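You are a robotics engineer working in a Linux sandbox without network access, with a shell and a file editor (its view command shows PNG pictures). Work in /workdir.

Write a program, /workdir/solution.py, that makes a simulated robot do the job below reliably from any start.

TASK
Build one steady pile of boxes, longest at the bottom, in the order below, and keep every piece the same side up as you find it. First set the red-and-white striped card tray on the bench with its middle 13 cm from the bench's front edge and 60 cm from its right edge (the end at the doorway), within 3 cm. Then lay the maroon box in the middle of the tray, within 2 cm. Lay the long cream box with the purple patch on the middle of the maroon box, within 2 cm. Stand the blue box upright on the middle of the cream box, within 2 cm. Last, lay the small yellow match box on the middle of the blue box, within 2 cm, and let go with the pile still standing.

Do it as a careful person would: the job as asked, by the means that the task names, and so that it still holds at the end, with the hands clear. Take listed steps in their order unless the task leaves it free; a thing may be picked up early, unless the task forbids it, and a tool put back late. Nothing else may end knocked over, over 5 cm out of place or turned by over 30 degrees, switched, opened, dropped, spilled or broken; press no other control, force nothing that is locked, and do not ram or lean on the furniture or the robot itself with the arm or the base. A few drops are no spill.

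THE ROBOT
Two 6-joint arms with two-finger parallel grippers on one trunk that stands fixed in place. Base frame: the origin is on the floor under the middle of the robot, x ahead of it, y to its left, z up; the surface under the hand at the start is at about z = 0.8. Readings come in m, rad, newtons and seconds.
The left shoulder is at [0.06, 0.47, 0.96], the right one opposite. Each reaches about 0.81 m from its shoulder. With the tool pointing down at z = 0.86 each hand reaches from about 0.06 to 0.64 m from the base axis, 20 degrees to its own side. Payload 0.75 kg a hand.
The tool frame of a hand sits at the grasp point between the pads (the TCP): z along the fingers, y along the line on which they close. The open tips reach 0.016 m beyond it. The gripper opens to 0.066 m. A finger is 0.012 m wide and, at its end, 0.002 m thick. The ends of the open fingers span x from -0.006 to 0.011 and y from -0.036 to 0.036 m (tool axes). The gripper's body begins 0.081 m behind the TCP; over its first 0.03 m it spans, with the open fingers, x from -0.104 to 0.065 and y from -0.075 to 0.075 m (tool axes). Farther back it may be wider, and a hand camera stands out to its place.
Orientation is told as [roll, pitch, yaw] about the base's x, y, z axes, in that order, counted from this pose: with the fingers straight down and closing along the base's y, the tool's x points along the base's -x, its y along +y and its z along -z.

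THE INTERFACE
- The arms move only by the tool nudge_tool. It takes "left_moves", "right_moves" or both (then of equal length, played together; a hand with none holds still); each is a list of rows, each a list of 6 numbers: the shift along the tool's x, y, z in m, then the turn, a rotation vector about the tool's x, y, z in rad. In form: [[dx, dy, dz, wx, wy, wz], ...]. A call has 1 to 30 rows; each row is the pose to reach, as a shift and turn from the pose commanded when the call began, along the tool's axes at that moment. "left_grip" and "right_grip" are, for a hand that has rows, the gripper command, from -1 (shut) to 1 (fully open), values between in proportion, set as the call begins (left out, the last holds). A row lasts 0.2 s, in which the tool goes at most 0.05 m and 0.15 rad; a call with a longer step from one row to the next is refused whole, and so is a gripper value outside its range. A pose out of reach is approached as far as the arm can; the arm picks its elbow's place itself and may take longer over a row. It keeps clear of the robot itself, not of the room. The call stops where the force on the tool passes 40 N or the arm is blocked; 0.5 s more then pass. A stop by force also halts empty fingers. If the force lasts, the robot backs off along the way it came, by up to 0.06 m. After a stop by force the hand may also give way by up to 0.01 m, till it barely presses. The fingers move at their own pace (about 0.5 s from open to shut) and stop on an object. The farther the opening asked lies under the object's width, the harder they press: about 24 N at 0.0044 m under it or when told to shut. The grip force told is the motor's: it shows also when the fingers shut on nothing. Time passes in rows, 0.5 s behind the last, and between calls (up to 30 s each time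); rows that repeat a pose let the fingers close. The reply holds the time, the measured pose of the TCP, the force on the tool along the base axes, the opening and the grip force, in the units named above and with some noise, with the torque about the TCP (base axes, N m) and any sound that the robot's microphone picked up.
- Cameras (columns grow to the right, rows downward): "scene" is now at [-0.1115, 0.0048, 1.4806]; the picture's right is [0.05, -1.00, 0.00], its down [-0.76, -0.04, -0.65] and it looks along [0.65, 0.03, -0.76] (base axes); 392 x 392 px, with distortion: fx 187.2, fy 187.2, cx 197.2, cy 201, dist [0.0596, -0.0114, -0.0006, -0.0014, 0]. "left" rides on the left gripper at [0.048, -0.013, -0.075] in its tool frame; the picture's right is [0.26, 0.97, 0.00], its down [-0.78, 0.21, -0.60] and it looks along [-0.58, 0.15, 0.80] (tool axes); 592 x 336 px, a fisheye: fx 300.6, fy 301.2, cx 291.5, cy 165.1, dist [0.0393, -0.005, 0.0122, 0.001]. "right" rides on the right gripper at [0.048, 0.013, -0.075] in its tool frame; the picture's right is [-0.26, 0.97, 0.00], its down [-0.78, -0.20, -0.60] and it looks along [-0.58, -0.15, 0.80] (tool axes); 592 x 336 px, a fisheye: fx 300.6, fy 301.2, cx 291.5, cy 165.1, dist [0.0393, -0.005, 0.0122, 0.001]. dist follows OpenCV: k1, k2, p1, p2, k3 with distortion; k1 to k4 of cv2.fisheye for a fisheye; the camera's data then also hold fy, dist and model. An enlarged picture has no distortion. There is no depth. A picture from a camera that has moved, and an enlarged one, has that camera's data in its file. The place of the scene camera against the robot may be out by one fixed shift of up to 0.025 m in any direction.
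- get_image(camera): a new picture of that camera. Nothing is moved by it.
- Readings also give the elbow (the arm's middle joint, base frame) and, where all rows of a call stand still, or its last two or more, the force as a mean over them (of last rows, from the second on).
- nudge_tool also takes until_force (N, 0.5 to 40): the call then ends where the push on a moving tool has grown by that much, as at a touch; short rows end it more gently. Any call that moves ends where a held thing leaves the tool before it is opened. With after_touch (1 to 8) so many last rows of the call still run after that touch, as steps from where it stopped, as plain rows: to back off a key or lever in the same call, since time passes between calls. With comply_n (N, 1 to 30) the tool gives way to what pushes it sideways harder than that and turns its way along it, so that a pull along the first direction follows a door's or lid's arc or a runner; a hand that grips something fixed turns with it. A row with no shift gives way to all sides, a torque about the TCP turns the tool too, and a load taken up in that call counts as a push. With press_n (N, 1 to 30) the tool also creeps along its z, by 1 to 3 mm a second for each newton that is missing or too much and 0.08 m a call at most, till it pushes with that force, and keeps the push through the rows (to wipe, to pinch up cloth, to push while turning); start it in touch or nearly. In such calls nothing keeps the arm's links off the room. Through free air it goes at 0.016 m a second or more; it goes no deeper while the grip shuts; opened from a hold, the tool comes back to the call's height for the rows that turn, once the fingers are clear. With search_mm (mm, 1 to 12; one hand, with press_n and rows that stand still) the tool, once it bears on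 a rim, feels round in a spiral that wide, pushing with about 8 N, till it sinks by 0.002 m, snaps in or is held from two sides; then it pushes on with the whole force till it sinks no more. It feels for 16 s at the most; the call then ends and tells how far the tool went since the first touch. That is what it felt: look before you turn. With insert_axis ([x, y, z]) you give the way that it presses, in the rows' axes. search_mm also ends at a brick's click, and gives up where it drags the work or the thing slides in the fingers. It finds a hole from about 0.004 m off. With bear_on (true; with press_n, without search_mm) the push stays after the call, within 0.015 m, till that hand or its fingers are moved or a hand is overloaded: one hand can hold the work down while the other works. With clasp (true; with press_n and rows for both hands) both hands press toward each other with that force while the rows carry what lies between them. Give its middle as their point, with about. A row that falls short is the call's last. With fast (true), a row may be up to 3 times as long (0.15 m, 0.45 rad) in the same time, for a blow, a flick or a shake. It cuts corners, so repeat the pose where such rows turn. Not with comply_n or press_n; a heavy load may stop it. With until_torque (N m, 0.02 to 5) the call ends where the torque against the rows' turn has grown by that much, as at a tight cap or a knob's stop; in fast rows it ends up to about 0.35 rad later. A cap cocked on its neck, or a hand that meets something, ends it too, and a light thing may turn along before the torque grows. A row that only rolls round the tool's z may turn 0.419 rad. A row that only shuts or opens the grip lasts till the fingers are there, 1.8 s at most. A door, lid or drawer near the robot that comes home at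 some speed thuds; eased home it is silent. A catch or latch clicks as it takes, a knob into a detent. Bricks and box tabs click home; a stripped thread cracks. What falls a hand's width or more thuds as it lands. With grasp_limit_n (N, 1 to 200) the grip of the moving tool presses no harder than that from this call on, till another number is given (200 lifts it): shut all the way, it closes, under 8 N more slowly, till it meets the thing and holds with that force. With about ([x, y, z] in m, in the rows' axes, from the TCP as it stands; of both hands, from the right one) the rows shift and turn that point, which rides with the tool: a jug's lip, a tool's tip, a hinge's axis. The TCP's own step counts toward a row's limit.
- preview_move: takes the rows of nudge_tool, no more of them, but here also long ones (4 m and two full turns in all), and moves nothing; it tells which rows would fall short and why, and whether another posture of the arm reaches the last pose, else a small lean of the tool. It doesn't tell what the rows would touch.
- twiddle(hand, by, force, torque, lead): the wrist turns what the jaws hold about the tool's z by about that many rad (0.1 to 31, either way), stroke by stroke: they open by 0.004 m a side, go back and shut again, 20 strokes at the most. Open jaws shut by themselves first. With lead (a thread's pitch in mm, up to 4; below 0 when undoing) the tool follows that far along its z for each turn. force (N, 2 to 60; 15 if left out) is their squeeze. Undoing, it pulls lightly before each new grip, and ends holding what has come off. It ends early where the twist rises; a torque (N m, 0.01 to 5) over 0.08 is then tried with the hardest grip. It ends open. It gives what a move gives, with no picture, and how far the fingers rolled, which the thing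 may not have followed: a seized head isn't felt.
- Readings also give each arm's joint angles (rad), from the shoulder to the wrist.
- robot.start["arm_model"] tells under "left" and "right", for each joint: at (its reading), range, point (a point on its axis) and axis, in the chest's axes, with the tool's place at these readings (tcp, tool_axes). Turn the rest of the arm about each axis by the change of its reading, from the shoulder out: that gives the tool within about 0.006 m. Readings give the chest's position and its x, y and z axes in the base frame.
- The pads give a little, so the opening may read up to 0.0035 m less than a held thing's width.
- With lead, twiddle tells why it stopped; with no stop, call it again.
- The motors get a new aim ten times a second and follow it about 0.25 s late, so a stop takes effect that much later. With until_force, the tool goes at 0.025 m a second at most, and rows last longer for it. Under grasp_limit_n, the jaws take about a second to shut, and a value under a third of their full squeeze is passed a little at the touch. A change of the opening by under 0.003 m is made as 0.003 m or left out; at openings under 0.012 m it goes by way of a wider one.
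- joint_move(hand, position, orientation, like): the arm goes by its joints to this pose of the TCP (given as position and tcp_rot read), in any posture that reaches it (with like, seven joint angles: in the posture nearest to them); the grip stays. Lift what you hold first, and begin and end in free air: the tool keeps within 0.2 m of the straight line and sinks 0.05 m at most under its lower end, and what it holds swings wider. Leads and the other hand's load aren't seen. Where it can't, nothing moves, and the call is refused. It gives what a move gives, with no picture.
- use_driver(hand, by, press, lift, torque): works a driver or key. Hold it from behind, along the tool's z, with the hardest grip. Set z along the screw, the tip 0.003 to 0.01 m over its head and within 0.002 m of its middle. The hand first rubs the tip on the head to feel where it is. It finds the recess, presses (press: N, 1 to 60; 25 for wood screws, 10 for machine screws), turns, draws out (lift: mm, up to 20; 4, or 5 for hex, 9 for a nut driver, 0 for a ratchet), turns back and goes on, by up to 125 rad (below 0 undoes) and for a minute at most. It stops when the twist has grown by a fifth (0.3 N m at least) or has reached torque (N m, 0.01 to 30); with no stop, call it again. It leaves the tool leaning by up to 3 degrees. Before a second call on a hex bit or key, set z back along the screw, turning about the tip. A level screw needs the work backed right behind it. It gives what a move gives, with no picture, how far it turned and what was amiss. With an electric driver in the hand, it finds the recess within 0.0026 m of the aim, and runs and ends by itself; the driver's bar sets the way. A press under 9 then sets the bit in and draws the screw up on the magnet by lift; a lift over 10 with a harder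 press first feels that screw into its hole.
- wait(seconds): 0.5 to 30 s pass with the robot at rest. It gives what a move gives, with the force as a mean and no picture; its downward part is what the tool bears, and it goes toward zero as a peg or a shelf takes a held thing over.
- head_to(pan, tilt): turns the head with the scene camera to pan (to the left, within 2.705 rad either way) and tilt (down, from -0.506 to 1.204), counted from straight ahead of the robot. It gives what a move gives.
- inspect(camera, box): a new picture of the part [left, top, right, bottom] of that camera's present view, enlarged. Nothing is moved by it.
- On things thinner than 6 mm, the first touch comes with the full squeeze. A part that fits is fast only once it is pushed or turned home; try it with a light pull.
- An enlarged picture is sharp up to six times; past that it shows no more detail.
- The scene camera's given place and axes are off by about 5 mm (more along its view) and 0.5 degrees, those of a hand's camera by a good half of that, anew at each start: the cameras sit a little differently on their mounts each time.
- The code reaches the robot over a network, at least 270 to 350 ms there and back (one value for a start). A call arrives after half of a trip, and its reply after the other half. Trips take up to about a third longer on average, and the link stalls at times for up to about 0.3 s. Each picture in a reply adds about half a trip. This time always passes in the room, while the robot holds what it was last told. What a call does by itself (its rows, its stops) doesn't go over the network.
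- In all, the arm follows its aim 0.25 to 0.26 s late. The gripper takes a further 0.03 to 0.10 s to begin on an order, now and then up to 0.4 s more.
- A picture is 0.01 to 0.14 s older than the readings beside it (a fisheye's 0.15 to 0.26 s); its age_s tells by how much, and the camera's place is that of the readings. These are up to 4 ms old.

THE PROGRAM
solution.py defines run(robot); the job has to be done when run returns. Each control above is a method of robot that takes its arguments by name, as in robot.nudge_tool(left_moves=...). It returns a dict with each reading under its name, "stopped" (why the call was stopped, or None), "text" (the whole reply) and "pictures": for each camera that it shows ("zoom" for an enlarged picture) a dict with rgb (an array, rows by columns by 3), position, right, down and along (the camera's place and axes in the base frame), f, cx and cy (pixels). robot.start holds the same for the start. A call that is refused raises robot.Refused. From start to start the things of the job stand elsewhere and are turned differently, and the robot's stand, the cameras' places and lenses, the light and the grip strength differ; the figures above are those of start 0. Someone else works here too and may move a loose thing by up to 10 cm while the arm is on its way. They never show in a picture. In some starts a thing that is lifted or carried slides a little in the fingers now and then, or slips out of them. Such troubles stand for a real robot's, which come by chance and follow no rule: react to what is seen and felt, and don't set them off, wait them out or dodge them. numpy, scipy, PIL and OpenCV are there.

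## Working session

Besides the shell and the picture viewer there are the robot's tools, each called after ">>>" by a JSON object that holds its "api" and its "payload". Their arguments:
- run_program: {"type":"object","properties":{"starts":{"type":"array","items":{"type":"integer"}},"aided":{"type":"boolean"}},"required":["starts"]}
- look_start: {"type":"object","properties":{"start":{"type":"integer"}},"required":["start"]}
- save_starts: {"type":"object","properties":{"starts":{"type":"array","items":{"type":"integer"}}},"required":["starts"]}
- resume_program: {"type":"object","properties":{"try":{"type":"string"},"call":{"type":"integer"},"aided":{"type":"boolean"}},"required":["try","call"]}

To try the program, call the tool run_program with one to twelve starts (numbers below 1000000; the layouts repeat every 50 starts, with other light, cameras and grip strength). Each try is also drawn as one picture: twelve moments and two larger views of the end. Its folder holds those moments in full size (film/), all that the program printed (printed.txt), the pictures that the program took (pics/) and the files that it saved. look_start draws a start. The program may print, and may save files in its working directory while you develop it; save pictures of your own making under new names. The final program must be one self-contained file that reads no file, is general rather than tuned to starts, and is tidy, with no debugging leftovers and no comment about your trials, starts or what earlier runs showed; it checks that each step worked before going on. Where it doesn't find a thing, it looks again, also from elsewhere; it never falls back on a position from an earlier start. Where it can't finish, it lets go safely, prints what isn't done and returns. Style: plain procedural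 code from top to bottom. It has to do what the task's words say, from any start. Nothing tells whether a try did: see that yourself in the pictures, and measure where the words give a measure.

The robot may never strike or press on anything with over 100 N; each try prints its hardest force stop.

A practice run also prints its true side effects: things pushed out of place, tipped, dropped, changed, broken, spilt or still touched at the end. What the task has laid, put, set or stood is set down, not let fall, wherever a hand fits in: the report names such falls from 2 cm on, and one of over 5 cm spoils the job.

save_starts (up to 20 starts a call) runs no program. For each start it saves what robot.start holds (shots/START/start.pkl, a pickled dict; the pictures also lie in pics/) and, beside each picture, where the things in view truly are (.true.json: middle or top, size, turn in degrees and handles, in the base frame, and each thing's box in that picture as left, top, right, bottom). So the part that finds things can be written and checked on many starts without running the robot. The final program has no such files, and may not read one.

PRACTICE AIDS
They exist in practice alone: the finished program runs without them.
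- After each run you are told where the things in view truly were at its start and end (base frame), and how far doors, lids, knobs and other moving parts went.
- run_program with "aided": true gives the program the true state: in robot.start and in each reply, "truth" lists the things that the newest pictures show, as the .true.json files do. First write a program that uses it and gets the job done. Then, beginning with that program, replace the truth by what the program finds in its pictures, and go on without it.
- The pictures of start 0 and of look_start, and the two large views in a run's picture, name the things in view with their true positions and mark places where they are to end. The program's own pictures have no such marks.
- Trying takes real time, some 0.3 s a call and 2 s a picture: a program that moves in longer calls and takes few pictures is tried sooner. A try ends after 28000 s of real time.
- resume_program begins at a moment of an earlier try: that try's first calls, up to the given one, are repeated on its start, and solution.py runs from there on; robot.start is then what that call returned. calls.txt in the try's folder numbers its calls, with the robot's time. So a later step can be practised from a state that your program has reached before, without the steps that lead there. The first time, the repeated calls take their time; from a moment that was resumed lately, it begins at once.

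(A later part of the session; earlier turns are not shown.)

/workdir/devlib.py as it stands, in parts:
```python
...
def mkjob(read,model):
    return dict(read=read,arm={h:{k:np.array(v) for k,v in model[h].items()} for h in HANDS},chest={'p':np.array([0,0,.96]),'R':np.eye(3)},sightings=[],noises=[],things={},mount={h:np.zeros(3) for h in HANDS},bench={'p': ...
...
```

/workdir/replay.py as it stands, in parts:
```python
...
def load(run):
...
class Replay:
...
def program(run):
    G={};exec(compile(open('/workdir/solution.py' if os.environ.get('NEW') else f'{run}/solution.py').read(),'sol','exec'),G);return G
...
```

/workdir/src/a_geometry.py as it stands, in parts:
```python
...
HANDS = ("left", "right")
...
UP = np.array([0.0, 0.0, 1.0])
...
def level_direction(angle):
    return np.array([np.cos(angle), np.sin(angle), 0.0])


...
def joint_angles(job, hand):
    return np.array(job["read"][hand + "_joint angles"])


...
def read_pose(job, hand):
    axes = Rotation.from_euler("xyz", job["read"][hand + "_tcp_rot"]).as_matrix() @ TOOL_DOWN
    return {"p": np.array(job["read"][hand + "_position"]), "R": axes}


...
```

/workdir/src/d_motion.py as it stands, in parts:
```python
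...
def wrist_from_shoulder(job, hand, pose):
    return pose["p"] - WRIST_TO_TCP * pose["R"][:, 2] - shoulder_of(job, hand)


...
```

View /workdir/v/a.png

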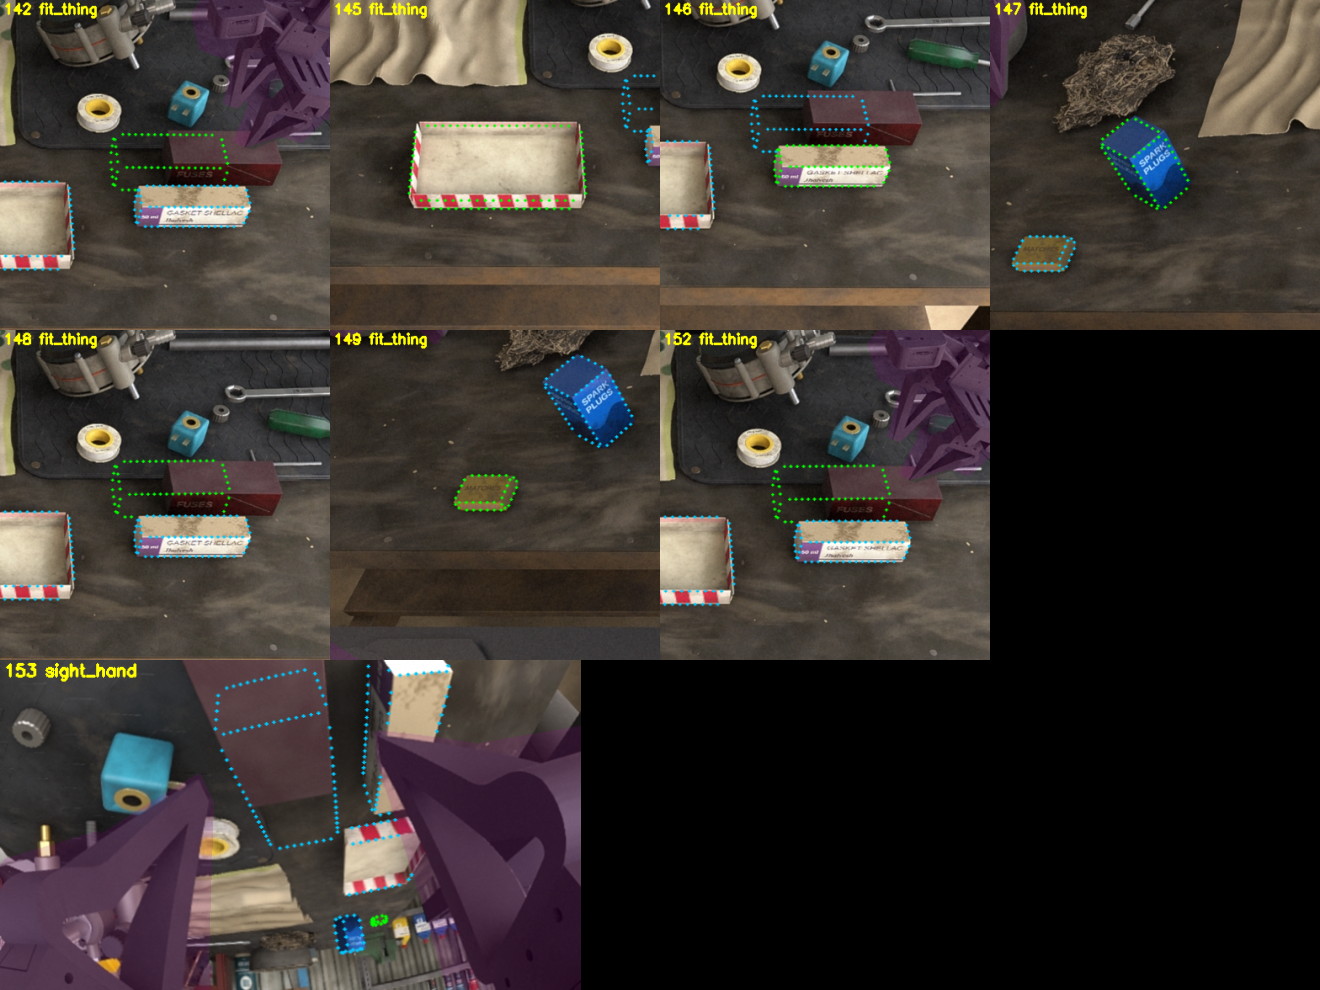

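```bash
cd /workdir && python3 - <<'E'
from replay import *
np.set_printoptions(precision=2,suppress=True,linewidth=170)
for run,h,rng in (('012_start14','left',range(255,286,3)),('012_start7','left',list(range(280,318,5))+[325,369])):
    s,log=load('runs/'+run);print(run)
    for k in rng:
        n,a,rep=log[k-1]
        if h+'_position' in rep: print(k,np.array(rep[h+'_position']),np.array(rep[h+'_tcp_rot']),np.array(rep[h+'_joint angles']))
m=s['arm_model']['left']
for k in m: print(k,np.array(m[k]))
E
grep -n PLAN runs/012_start14/notes.txt runs/012_start7/notes.txt | cut -d: -f3-
```

```text
012_start14
258 [0.32 0.56 0.87] [ 0.08 -0.64  0.28] [-0.24 -0.31  0.    2.77 -1.13  0.11  1.16]
261 [0.32 0.55 0.87] [ 0.08 -0.64  0.28] [-0.24 -0.31  0.    2.77 -1.18  0.11  1.21]
264 [0.37 0.6  0.84] [ 0.09 -0.63  0.33] [-0.35  0.01  0.    2.6  -2.47  0.13  2.46]
267 [0.32 0.43 1.1 ] [ 0.04  0.02 -0.11] [ 0.17 -0.31  0.    1.77 -0.04  1.7   0.05]
279 [0.36 0.59 0.84] [ 0.05 -0.63  0.33] [-0.36  0.01  0.    2.62 -2.91  0.12  2.88]
282 [0.36 0.6  0.84] [ 0.09 -0.61  0.33] [-0.35  0.01  0.    2.6  -2.43  0.11  2.41]
285 [0.36 0.58 0.84] [ 0.09 -0.53  0.26] [-0.32 -0.02  0.    2.59 -1.13  0.07  1.07]
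012_start7
285 [0.39 0.57 0.85] [-0.03 -0.73  0.58] [-0.14  0.03  0.    2.61 -2.18  0.32  2.53]
310 [0.43 0.53 0.82] [-0.02 -0.73  0.57] [ 0.01  0.22  0.    2.46 -2.03  0.4   2.52]
325 [0.47 0.01 0.99] [ 0.02 -0.72 -1.25] [ 0.74  0.52  0.    1.22 -2.7  -0.79  2.43]
369 [0.4  0.17 1.02] [-0.05 -0.5  -0.72] [ 0.68  0.01  0.    1.76 -3.06 -0.88  3.06]
at [ 0.92  0.37  0.    1.13 -0.    1.65  0.92]
range [[-3.05  3.05]
 [-1.82  1.22]
 [ 0.    0.  ]
 [ 0.03  3.11]
 [-3.05  3.05]
 [-1.83  2.2 ]
 [-3.05  3.05]]
point [[ 0.06  0.47 -0.05]
 [ 0.06  0.47  0.  ]
 [ 0.06  0.47  0.  ]
 [ 0.16  0.34  0.26]
 [ 0.28  0.18  0.27]
 [ 0.34  0.1   0.28]
 [ 0.34  0.1   0.17]]
axis [[ 0.    0.   -1.  ]
 [ 0.8   0.6   0.  ]
 [ 0.    0.    0.  ]
 [ 0.8   0.6   0.  ]
 [-0.6   0.79 -0.07]
 [ 0.8   0.6   0.  ]
 [ 0.01 -0.01  1.  ]]
slides [False False False False False False False]
tcp [0.34 0.1  0.08]
tool_axes [[-1.   -0.    0.01]
 [-0.    1.    0.01]
 [-0.01  0.01 -1.  ]]
 30 PLAN blue left cost 3.5 lean 30 head -78>-30 reach 0.538>0.350 open 0.066 to [477.8 490.  843.6] 
 66 PLAN yellow left cost 2.3 lean 0 head -54>30 reach 0.517>0.372 open 0.058 to [397.8 610.  807.5] 
100 PLAN tray left cost 1.0 lean 25 head 0>-90 reach 0.410>0.524 open 0.030 to [457.8 -10.  810.2] 
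136 PLAN maroon right cost 2.3 lean 30 head 90>90 reach 0.419>0.538 open 0.066 to [458.3 -11.  823.5] 
173 PLAN cream right cost 2.2 lean 30 head 90>90 reach 0.319>0.545 open 0.054 to [459.6 -10.3 861.5] 
208 PLAN blue left cost 2.5 lean 35 head -30>-74 reach 0.337>0.543 open 0.066 to [458.2  -9.  923.2] 
257 PLAN yellow left cost 3.2 lean 40 head 30>-75 reach 0.235>0.536 open 0.058 to [460.4  -7.5 974.3] 
273 PLAN yellow left cost 3.2 lean 40 head 30>-75 reach 0.235>0.536 open 0.058 to [460.4  -7.5 974.3] 
 30 PLAN blue left cost 4.8 lean 45 head -73>-30 reach 0.549>0.338 open 0.066 to [507.7 469.5 843.6] 
 65 PLAN yellow left cost 2.4 lean 0 head -56>30 reach 0.536>0.369 open 0.058 to [408.5 570.3 807.5] 
 88 PLAN yellow left cost 2.4 lean 0 head -56>30 reach 0.535>0.369 open 0.058 to [408.5 570.3 807.5] 
122 PLAN tray left cost 1.0 lean 25 head -1>-90 reach 0.427>0.528 open 0.030 to [463.9 -10.2 810.2] 
160 PLAN maroon right cost 2.7 lean 25 head 90>90 reach 0.524>0.553 open 0.066 to [462.8 -10.8 823.5] 
198 PLAN cream right cost 2.4 lean 35 head 90>90 reach 0.429>0.539 open 0.054 to [465.9  -7.4 861.5] 
239 PLAN blue left cost 2.6 lean 40 head -30>-75 reach 0.351>0.534 open 0.066 to [466.7  -6.  923.2] 
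280 PLAN yellow left cost 3.3 lean 40 head 30>-75 reach 0.234>0.539 open 0.058 to [467.2  -4.5 974.3] 
298 PLAN yellow left cost 2.8 lean 40 head 29>-75 reach 0.263>0.539 open 0.058 to [467.2  -4.5 974.3] 
```

```bash
cd /workdir && NOTES=1 H=300 python3 replay.py 012_start13 206-216 fit_thing; grep -h 'seen' runs/01[0-2]*/notes.txt | awk '{n=$3; c=substr($NF,2); split($(NF-1),a,"/"); print n, c, a[1]/a[2]}' | python3 -c "
import sys,numpy as np,collections
D=collections.defaultdict(list)
for l in sys.stdin:
    n,c,s=l.split();D[n].append((float(c),float(s)))
for n,v in D.items():
    v=np.array(v);print(n,len(v),'colour',np.percentile(v[:,0],[0,2,10,50]).round(2),'share',np.percentile(v[:,1],[0,2,5,10,50]).round(2))
"
```

```text
Not done: lost sight of: yellow
216    seen tray [358.6 -47.9 810.2] yaw -90.1 tilt 0.0 | err [-0.4  3.1  0.2] yaw -0.1 truetilt 0 84/84 c0.87
216    seen cream [ 354.3 -303.4  818. ] yaw 90.0 tilt 0.0 | err [-0.7  2.6  0. ] yaw -0.0 truetilt 0 70/70 c0.75
216    seen blue [398.3 310.5 843.7] yaw -149.7 tilt 0.0 | err [-1.7  4.5 -0.3] yaw 0.3 truetilt 0 45/45 c1.00
216    seen maroon [361.4 -47.3 823.5] yaw 91.8 tilt 0.0 | err [-0.6  3.7 -0.5] yaw -0.2 truetilt 0 71/73 c0.91
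216 MISSING ['yellow']
216 cpu 19 clock 322.6
7 pictures
tray 154 colour [0.62 0.66 0.82 0.9 ] share [0.72 0.81 0.87 0.91 0.97]
cream 154 colour [0.59 0.62 0.65 0.92] share [0.79 0.9  0.94 0.97 1.  ]
blue 154 colour [0.71 0.91 0.99 1.  ] share [0.68 0.79 0.89 0.95 0.99]
maroon 154 colour [0.5  0.66 0.75 0.99] share [0.58 0.7  0.79 0.89 0.99]
yellow 152 colour [0.46 0.49 0.51 0.63] share [0.89 0.89 0.93 0.93 1.  ]
```

View /workdir/v/a.png

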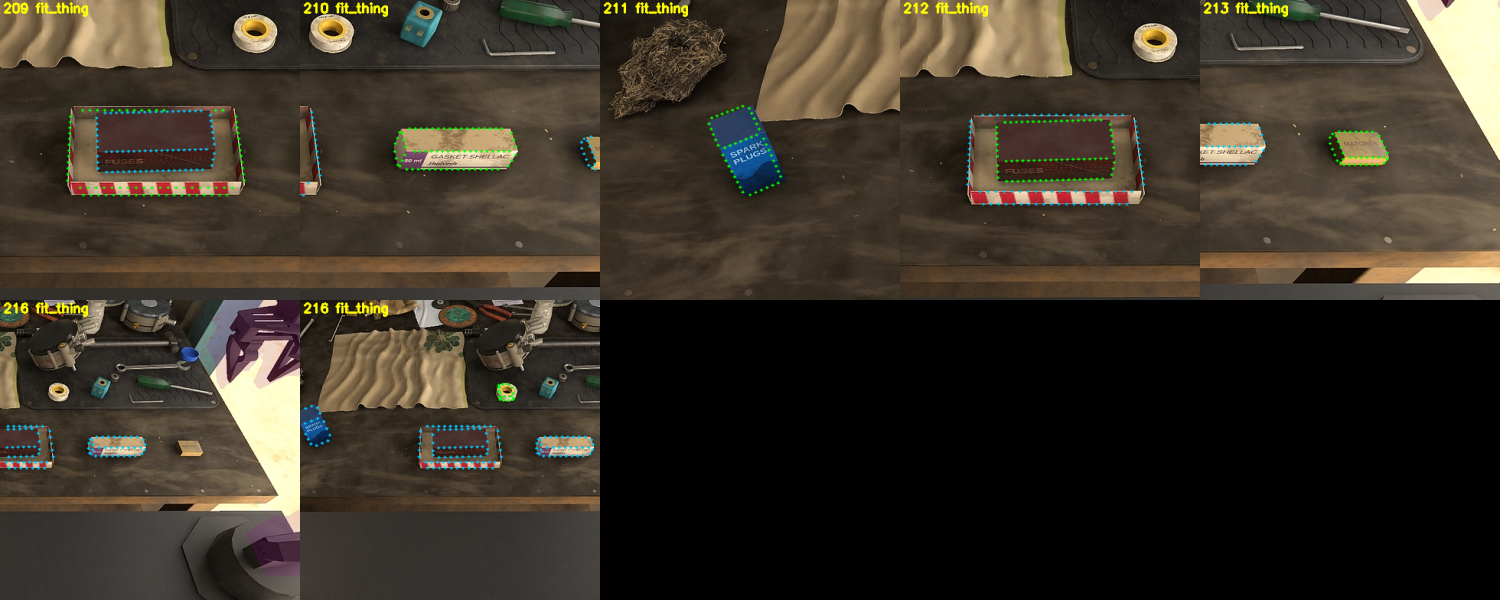

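```bash
cd /workdir && cat plt.py; nproc; cat > t20.py <<'E'
from replay import *
from multiprocessing import Pool
def one(run):
    G=program(run);r=Replay(run);out=[]
    ft=G['fit_thing'];mc=G['mark_colours'];np_=np
    def spy(job,views,thing,*a):
        fit=ft(job,views,thing,*a);T=G['TRUTH'].get(fit['name'])
        if fit['fit']['share']>.8 and fit['fit']['count']>25 and T and np.linalg.norm(fit['p']-T['centre'])<.03:
            view=views[0]
            logs=np.log(cv2.GaussianBlur(view['rgb'].astype(np.float32),(0,0),1.0)+8)
            tones=np.dstack([logs[...,0]-logs[...,1],logs[...,2]-logs[...,1],logs.mean(2)])
            b=G['to_world'](job['bench'],G['block'](np.arange(.02,.24,.01),np.arange(.02,1.2,.01),(0,)))
            seen=G['in_sight'](view,b,list(job['things'].values())+[fit],.008)
            s=G['pick'](tones,G['project'](view,b[seen]));med=np.median(s,0)
            P=G['visible_faces'](view,fit,list(job['things'].values()))
            top=P[:,2]>G['top_of'](fit)-.001
            out.append((run,r.k,fit['name'],fit['p'],top,G['pick'](tones,G['project'](view,P))-med,(s-med)[::20],med))
        return fit
    G['fit_thing']=spy
    try:G['run'](r)
    except Done:pass
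    return out
if __name__=='__main__':
    with Pool(4) as p: R=sum(p.map(one,sorted(glob.glob('runs/012*')+glob.glob('runs/011*'))),[])
    pickle.dump(R,open('v/tones.pkl','wb'));print(len(R))
E
time python3 t20.py | tail -3
```

```text
import numpy as np,cv2
def scatter(series,title='',W=260,H=220):
    im=np.full((H,W,3),255,np.uint8)
    X=np.concatenate([s[0] for s in series]);Y=np.concatenate([s[1] for s in series])
    x0,x1,y0,y1=X.min(),X.max(),Y.min(),Y.max()
    f=lambda x,y:(int(10+(x-x0)/(x1-x0+1e-12)*(W-20)),int(H-20-(y-y0)/(y1-y0+1e-12)*(H-40)))
    cv2.line(im,f(x0,0),f(x1,0),(200,200,200));cv2.line(im,f(0,y0),f(0,y1),(200,200,200))
    for s,c in zip(series,[(255,0,0),(0,0,255),(0,160,0),(0,160,255),(255,0,255),(0,0,0)]):
        for x,y in zip(*s): cv2.circle(im,f(x,y),2,c,-1)
    cv2.putText(im,'%s y %.3f..%.3f'%(title,y0,y1),(2,12),0,0.42,(0,0,0));cv2.putText(im,'x %.3f..%.3f'%(x0,x1),(2,H-4),0,0.42,(0,0,0))
    return im
2
The pile is built.
The pile is built.
1050
real	3m30.239s
user	6m49.317s
sys	0m3.400s
```

```bash
cd /workdir && cat > t21.py <<'E'
import pickle,numpy as np,cv2
R=pickle.load(open('v/tones.pkl','rb'))
col={'tray':(200,200,200),'maroon':(0,0,160),'cream':(200,0,200),'blue':(255,0,0),'yellow':(0,170,255)}
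def panel(a,b,xr,yr):
    im=np.full((600,700,3),255,np.uint8)
    f=lambda p:(int((p[a]-xr[0])/(xr[1]-xr[0])*700),int(600-(p[b]-yr[0])/(yr[1]-yr[0])*600))
    for v in np.arange(-1.6,1.7,.2):
        q=np.zeros(3)+v;x,y=f(q);cv2.line(im,(x,0),(x,600),(235,235,235));cv2.line(im,(0,y),(700,y),(235,235,235));cv2.putText(im,'%.1f'%v,(x,595),0,.4,(0,0,0));cv2.putText(im,'%.1f'%v,(0,y),0,.4,(0,0,0))
    for n in ('cream','maroon','yellow'):
        for r in R:
            if r[2]==n:
                for t,p in list(zip(r[4],r[5]))[::2]: cv2.circle(im,f(p),1,col[n] if t else tuple(int(c*.6) for c in col[n]),-1)
    for r in R[::3]:
        for p in r[6][::3]: cv2.circle(im,f(p),0,(0,160,0),-1)
    return im
cv2.imwrite('v/a.png',np.hstack([panel(0,1,(-.4,1.0),(-1.2,.6)),panel(2,1,(-1.2,2),(-1.2,.6))]))
E
python3 t21.py
```

```text
(no output)
```

View /workdir/v/a.png

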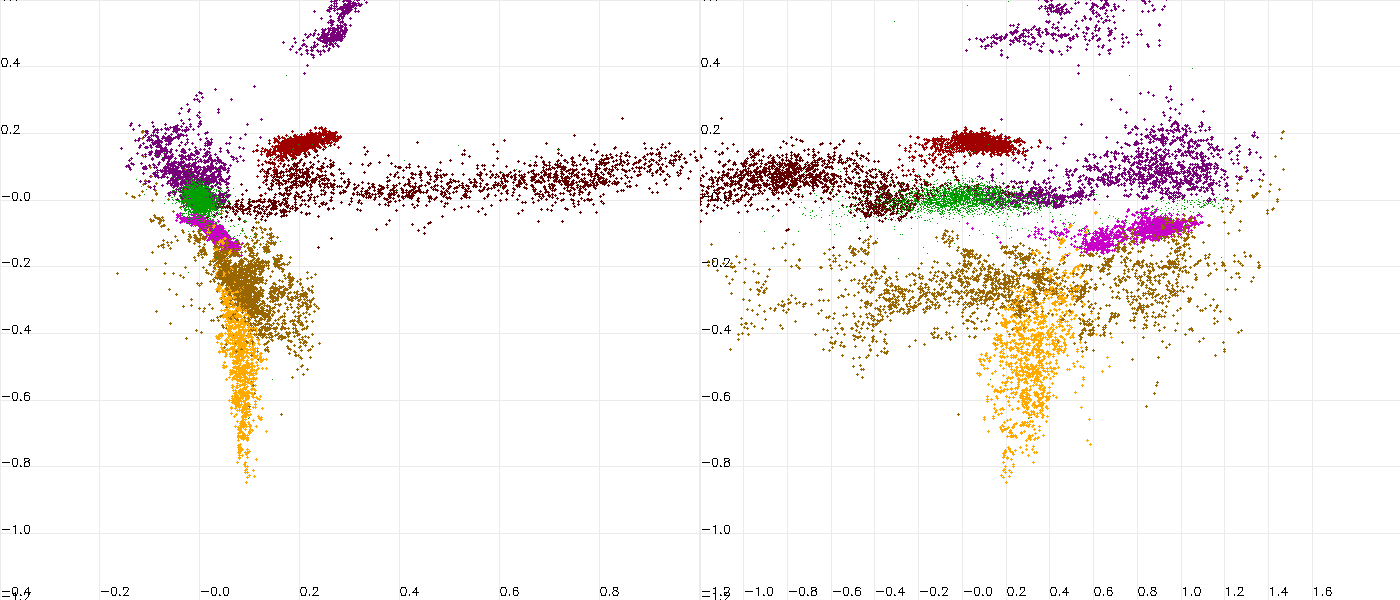

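```bash
cd /workdir && cat > t22.py <<'E'
from devlib import *
from replay import load
def wrist_bend(job,hand,pose):
    w=wrist_from_shoulder(job,hand,pose);x,y,z=w
    pitch=np.arctan2(z,np.hypot(x,y))-np.arccos(min(np.linalg.norm(w)/0.6,1))
    a=level_direction(np.arctan2(y,x))
    return pose['R'][:,2]@(np.sin(pitch)*a-np.cos(pitch)*UP),pose['R'][:,2]@(np.cos(pitch)*a+np.sin(pitch)*UP)
for run in sorted(glob.glob('runs/012*')):
    s,log=pickle.load(open(run+'/log.pkl','rb'));job=mkjob(s,s['arm_model']);E=[];B=[]
    for n,a,rep in log:
        if n=='nudge_tool':
            job['read']=rep
            for h in HANDS:
                q=joint_angles(job,h);b,c=wrist_bend(job,h,read_pose(job,h));E.append((b-np.sin(q[5])*np.cos(q[4]),c-np.cos(q[5])));B.append((b,q[5],abs(q[4]),abs(q[6]),q[3],q[1]))
    print(run,np.abs(E).max(0),'min',np.min(B,0),'max',np.max(B,0))
m=job['arm']['left'];P=m['point'];print(np.linalg.norm(P[3]-P[1]),np.linalg.norm(P[5]-P[3]),np.linalg.norm(m['tcp']-P[5]))
E
python3 t22.py; cat t14.py
```

```text
runs/012_start10 [0.025 0.028] min [ 0.143  0.243  0.     0.012  1.059 -0.394] max [0.999 1.705 1.052 1.625 2.595 0.805]
runs/012_start11 [0.003 0.021] min [ 0.988  1.693  0.     0.183  1.471 -0.387] max [ 0.99   1.707  0.017  0.342  1.827 -0.028]
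runs/012_start12 [0.027 0.024] min [ 0.135  0.229  0.     0.056  1.07  -0.429] max [1.    1.728 1.278 1.73  2.634 0.813]
runs/012_start13 [0.019 0.024] min [ 0.328  0.562  0.     0.007  1.073 -0.419] max [0.993 1.709 0.951 1.953 2.32  0.859]
runs/012_start14 [0.043 0.023] min [-0.085  0.056  0.003  0.014  1.023 -0.426] max [0.999 1.726 2.909 2.885 2.848 0.843]
runs/012_start15 [0.032 0.024] min [ 0.13   0.117  0.     0.087  1.089 -0.412] max [0.999 1.731 0.778 1.819 2.705 0.731]
runs/012_start16 [0.02  0.025] min [ 0.337  0.414  0.     0.005  1.031 -0.391] max [1.    1.782 0.66  1.653 2.332 0.866]
runs/012_start7 [0.035 0.026] min [-0.151 -0.927  0.     0.054  0.899 -0.403] max [1.    1.742 3.06  3.063 2.791 0.897]
runs/012_start8 [0.02  0.024] min [ 0.276  0.471  0.     0.044  1.059 -0.408] max [1.    1.723 0.972 1.759 2.346 0.74 ]
runs/012_start9 [0.02  0.028] min [ 0.419  0.534  0.     0.058  0.918 -0.389] max [1.    1.752 0.691 1.719 2.386 0.787]
0.3058765927625061 0.3000208326100039 0.19982054448929923
exec(open('devlib.py').read())
exec(open('dev.py').read())
class R: pass
for s in range(30):
    r=R();r.start=pickle.load(open(f'shots/{s}/start.pkl','rb'));job=new_job(r)
    tr=[t for c in ('scene','left','right') for t in json.load(open(f'shots/{s}/pics/000_{c}.true.json'))['things']]
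    job['things']=truth_things(tr)
    if len(job['things'])<5: continue
    strip=[t['top'] for t in tr if t['name']=='bench front strip' and 'top' in t]
    if not strip: print('no strip',s);continue
    strip=strip[0]
    job['bench']['p']=np.array(strip)+[-.13,-.63,0];job['whole scene']={'p':np.array([-.12,0,1.47])}
    globals()['is_bare']=lambda *a:True;globals()['wide_views']=lambda j:[]
    NOTES.clear();t0=time.time();TRUTH.clear()
    for k in range(12):
        name=next((n for n in ORDER if not is_in_place(job,n)),None)
        if not name:break
        p=next_plan(job,name)
        if not p:break
        job['things'][p['name']]=p['target']
    worst=[n for n in NOTES if 'cost' not in n or float(n.split('cost ')[1].split()[0])>6.5]
    print('==',s,mm(tray_goal(job)),'%.1fs'%(time.time()-t0),' '.join(n.split()[2][0]+n.split()[3][0].upper() for n in NOTES));print(*(NOTES if s<0 else worst),sep='\n',end='\n' if worst or s<0 else '')
```

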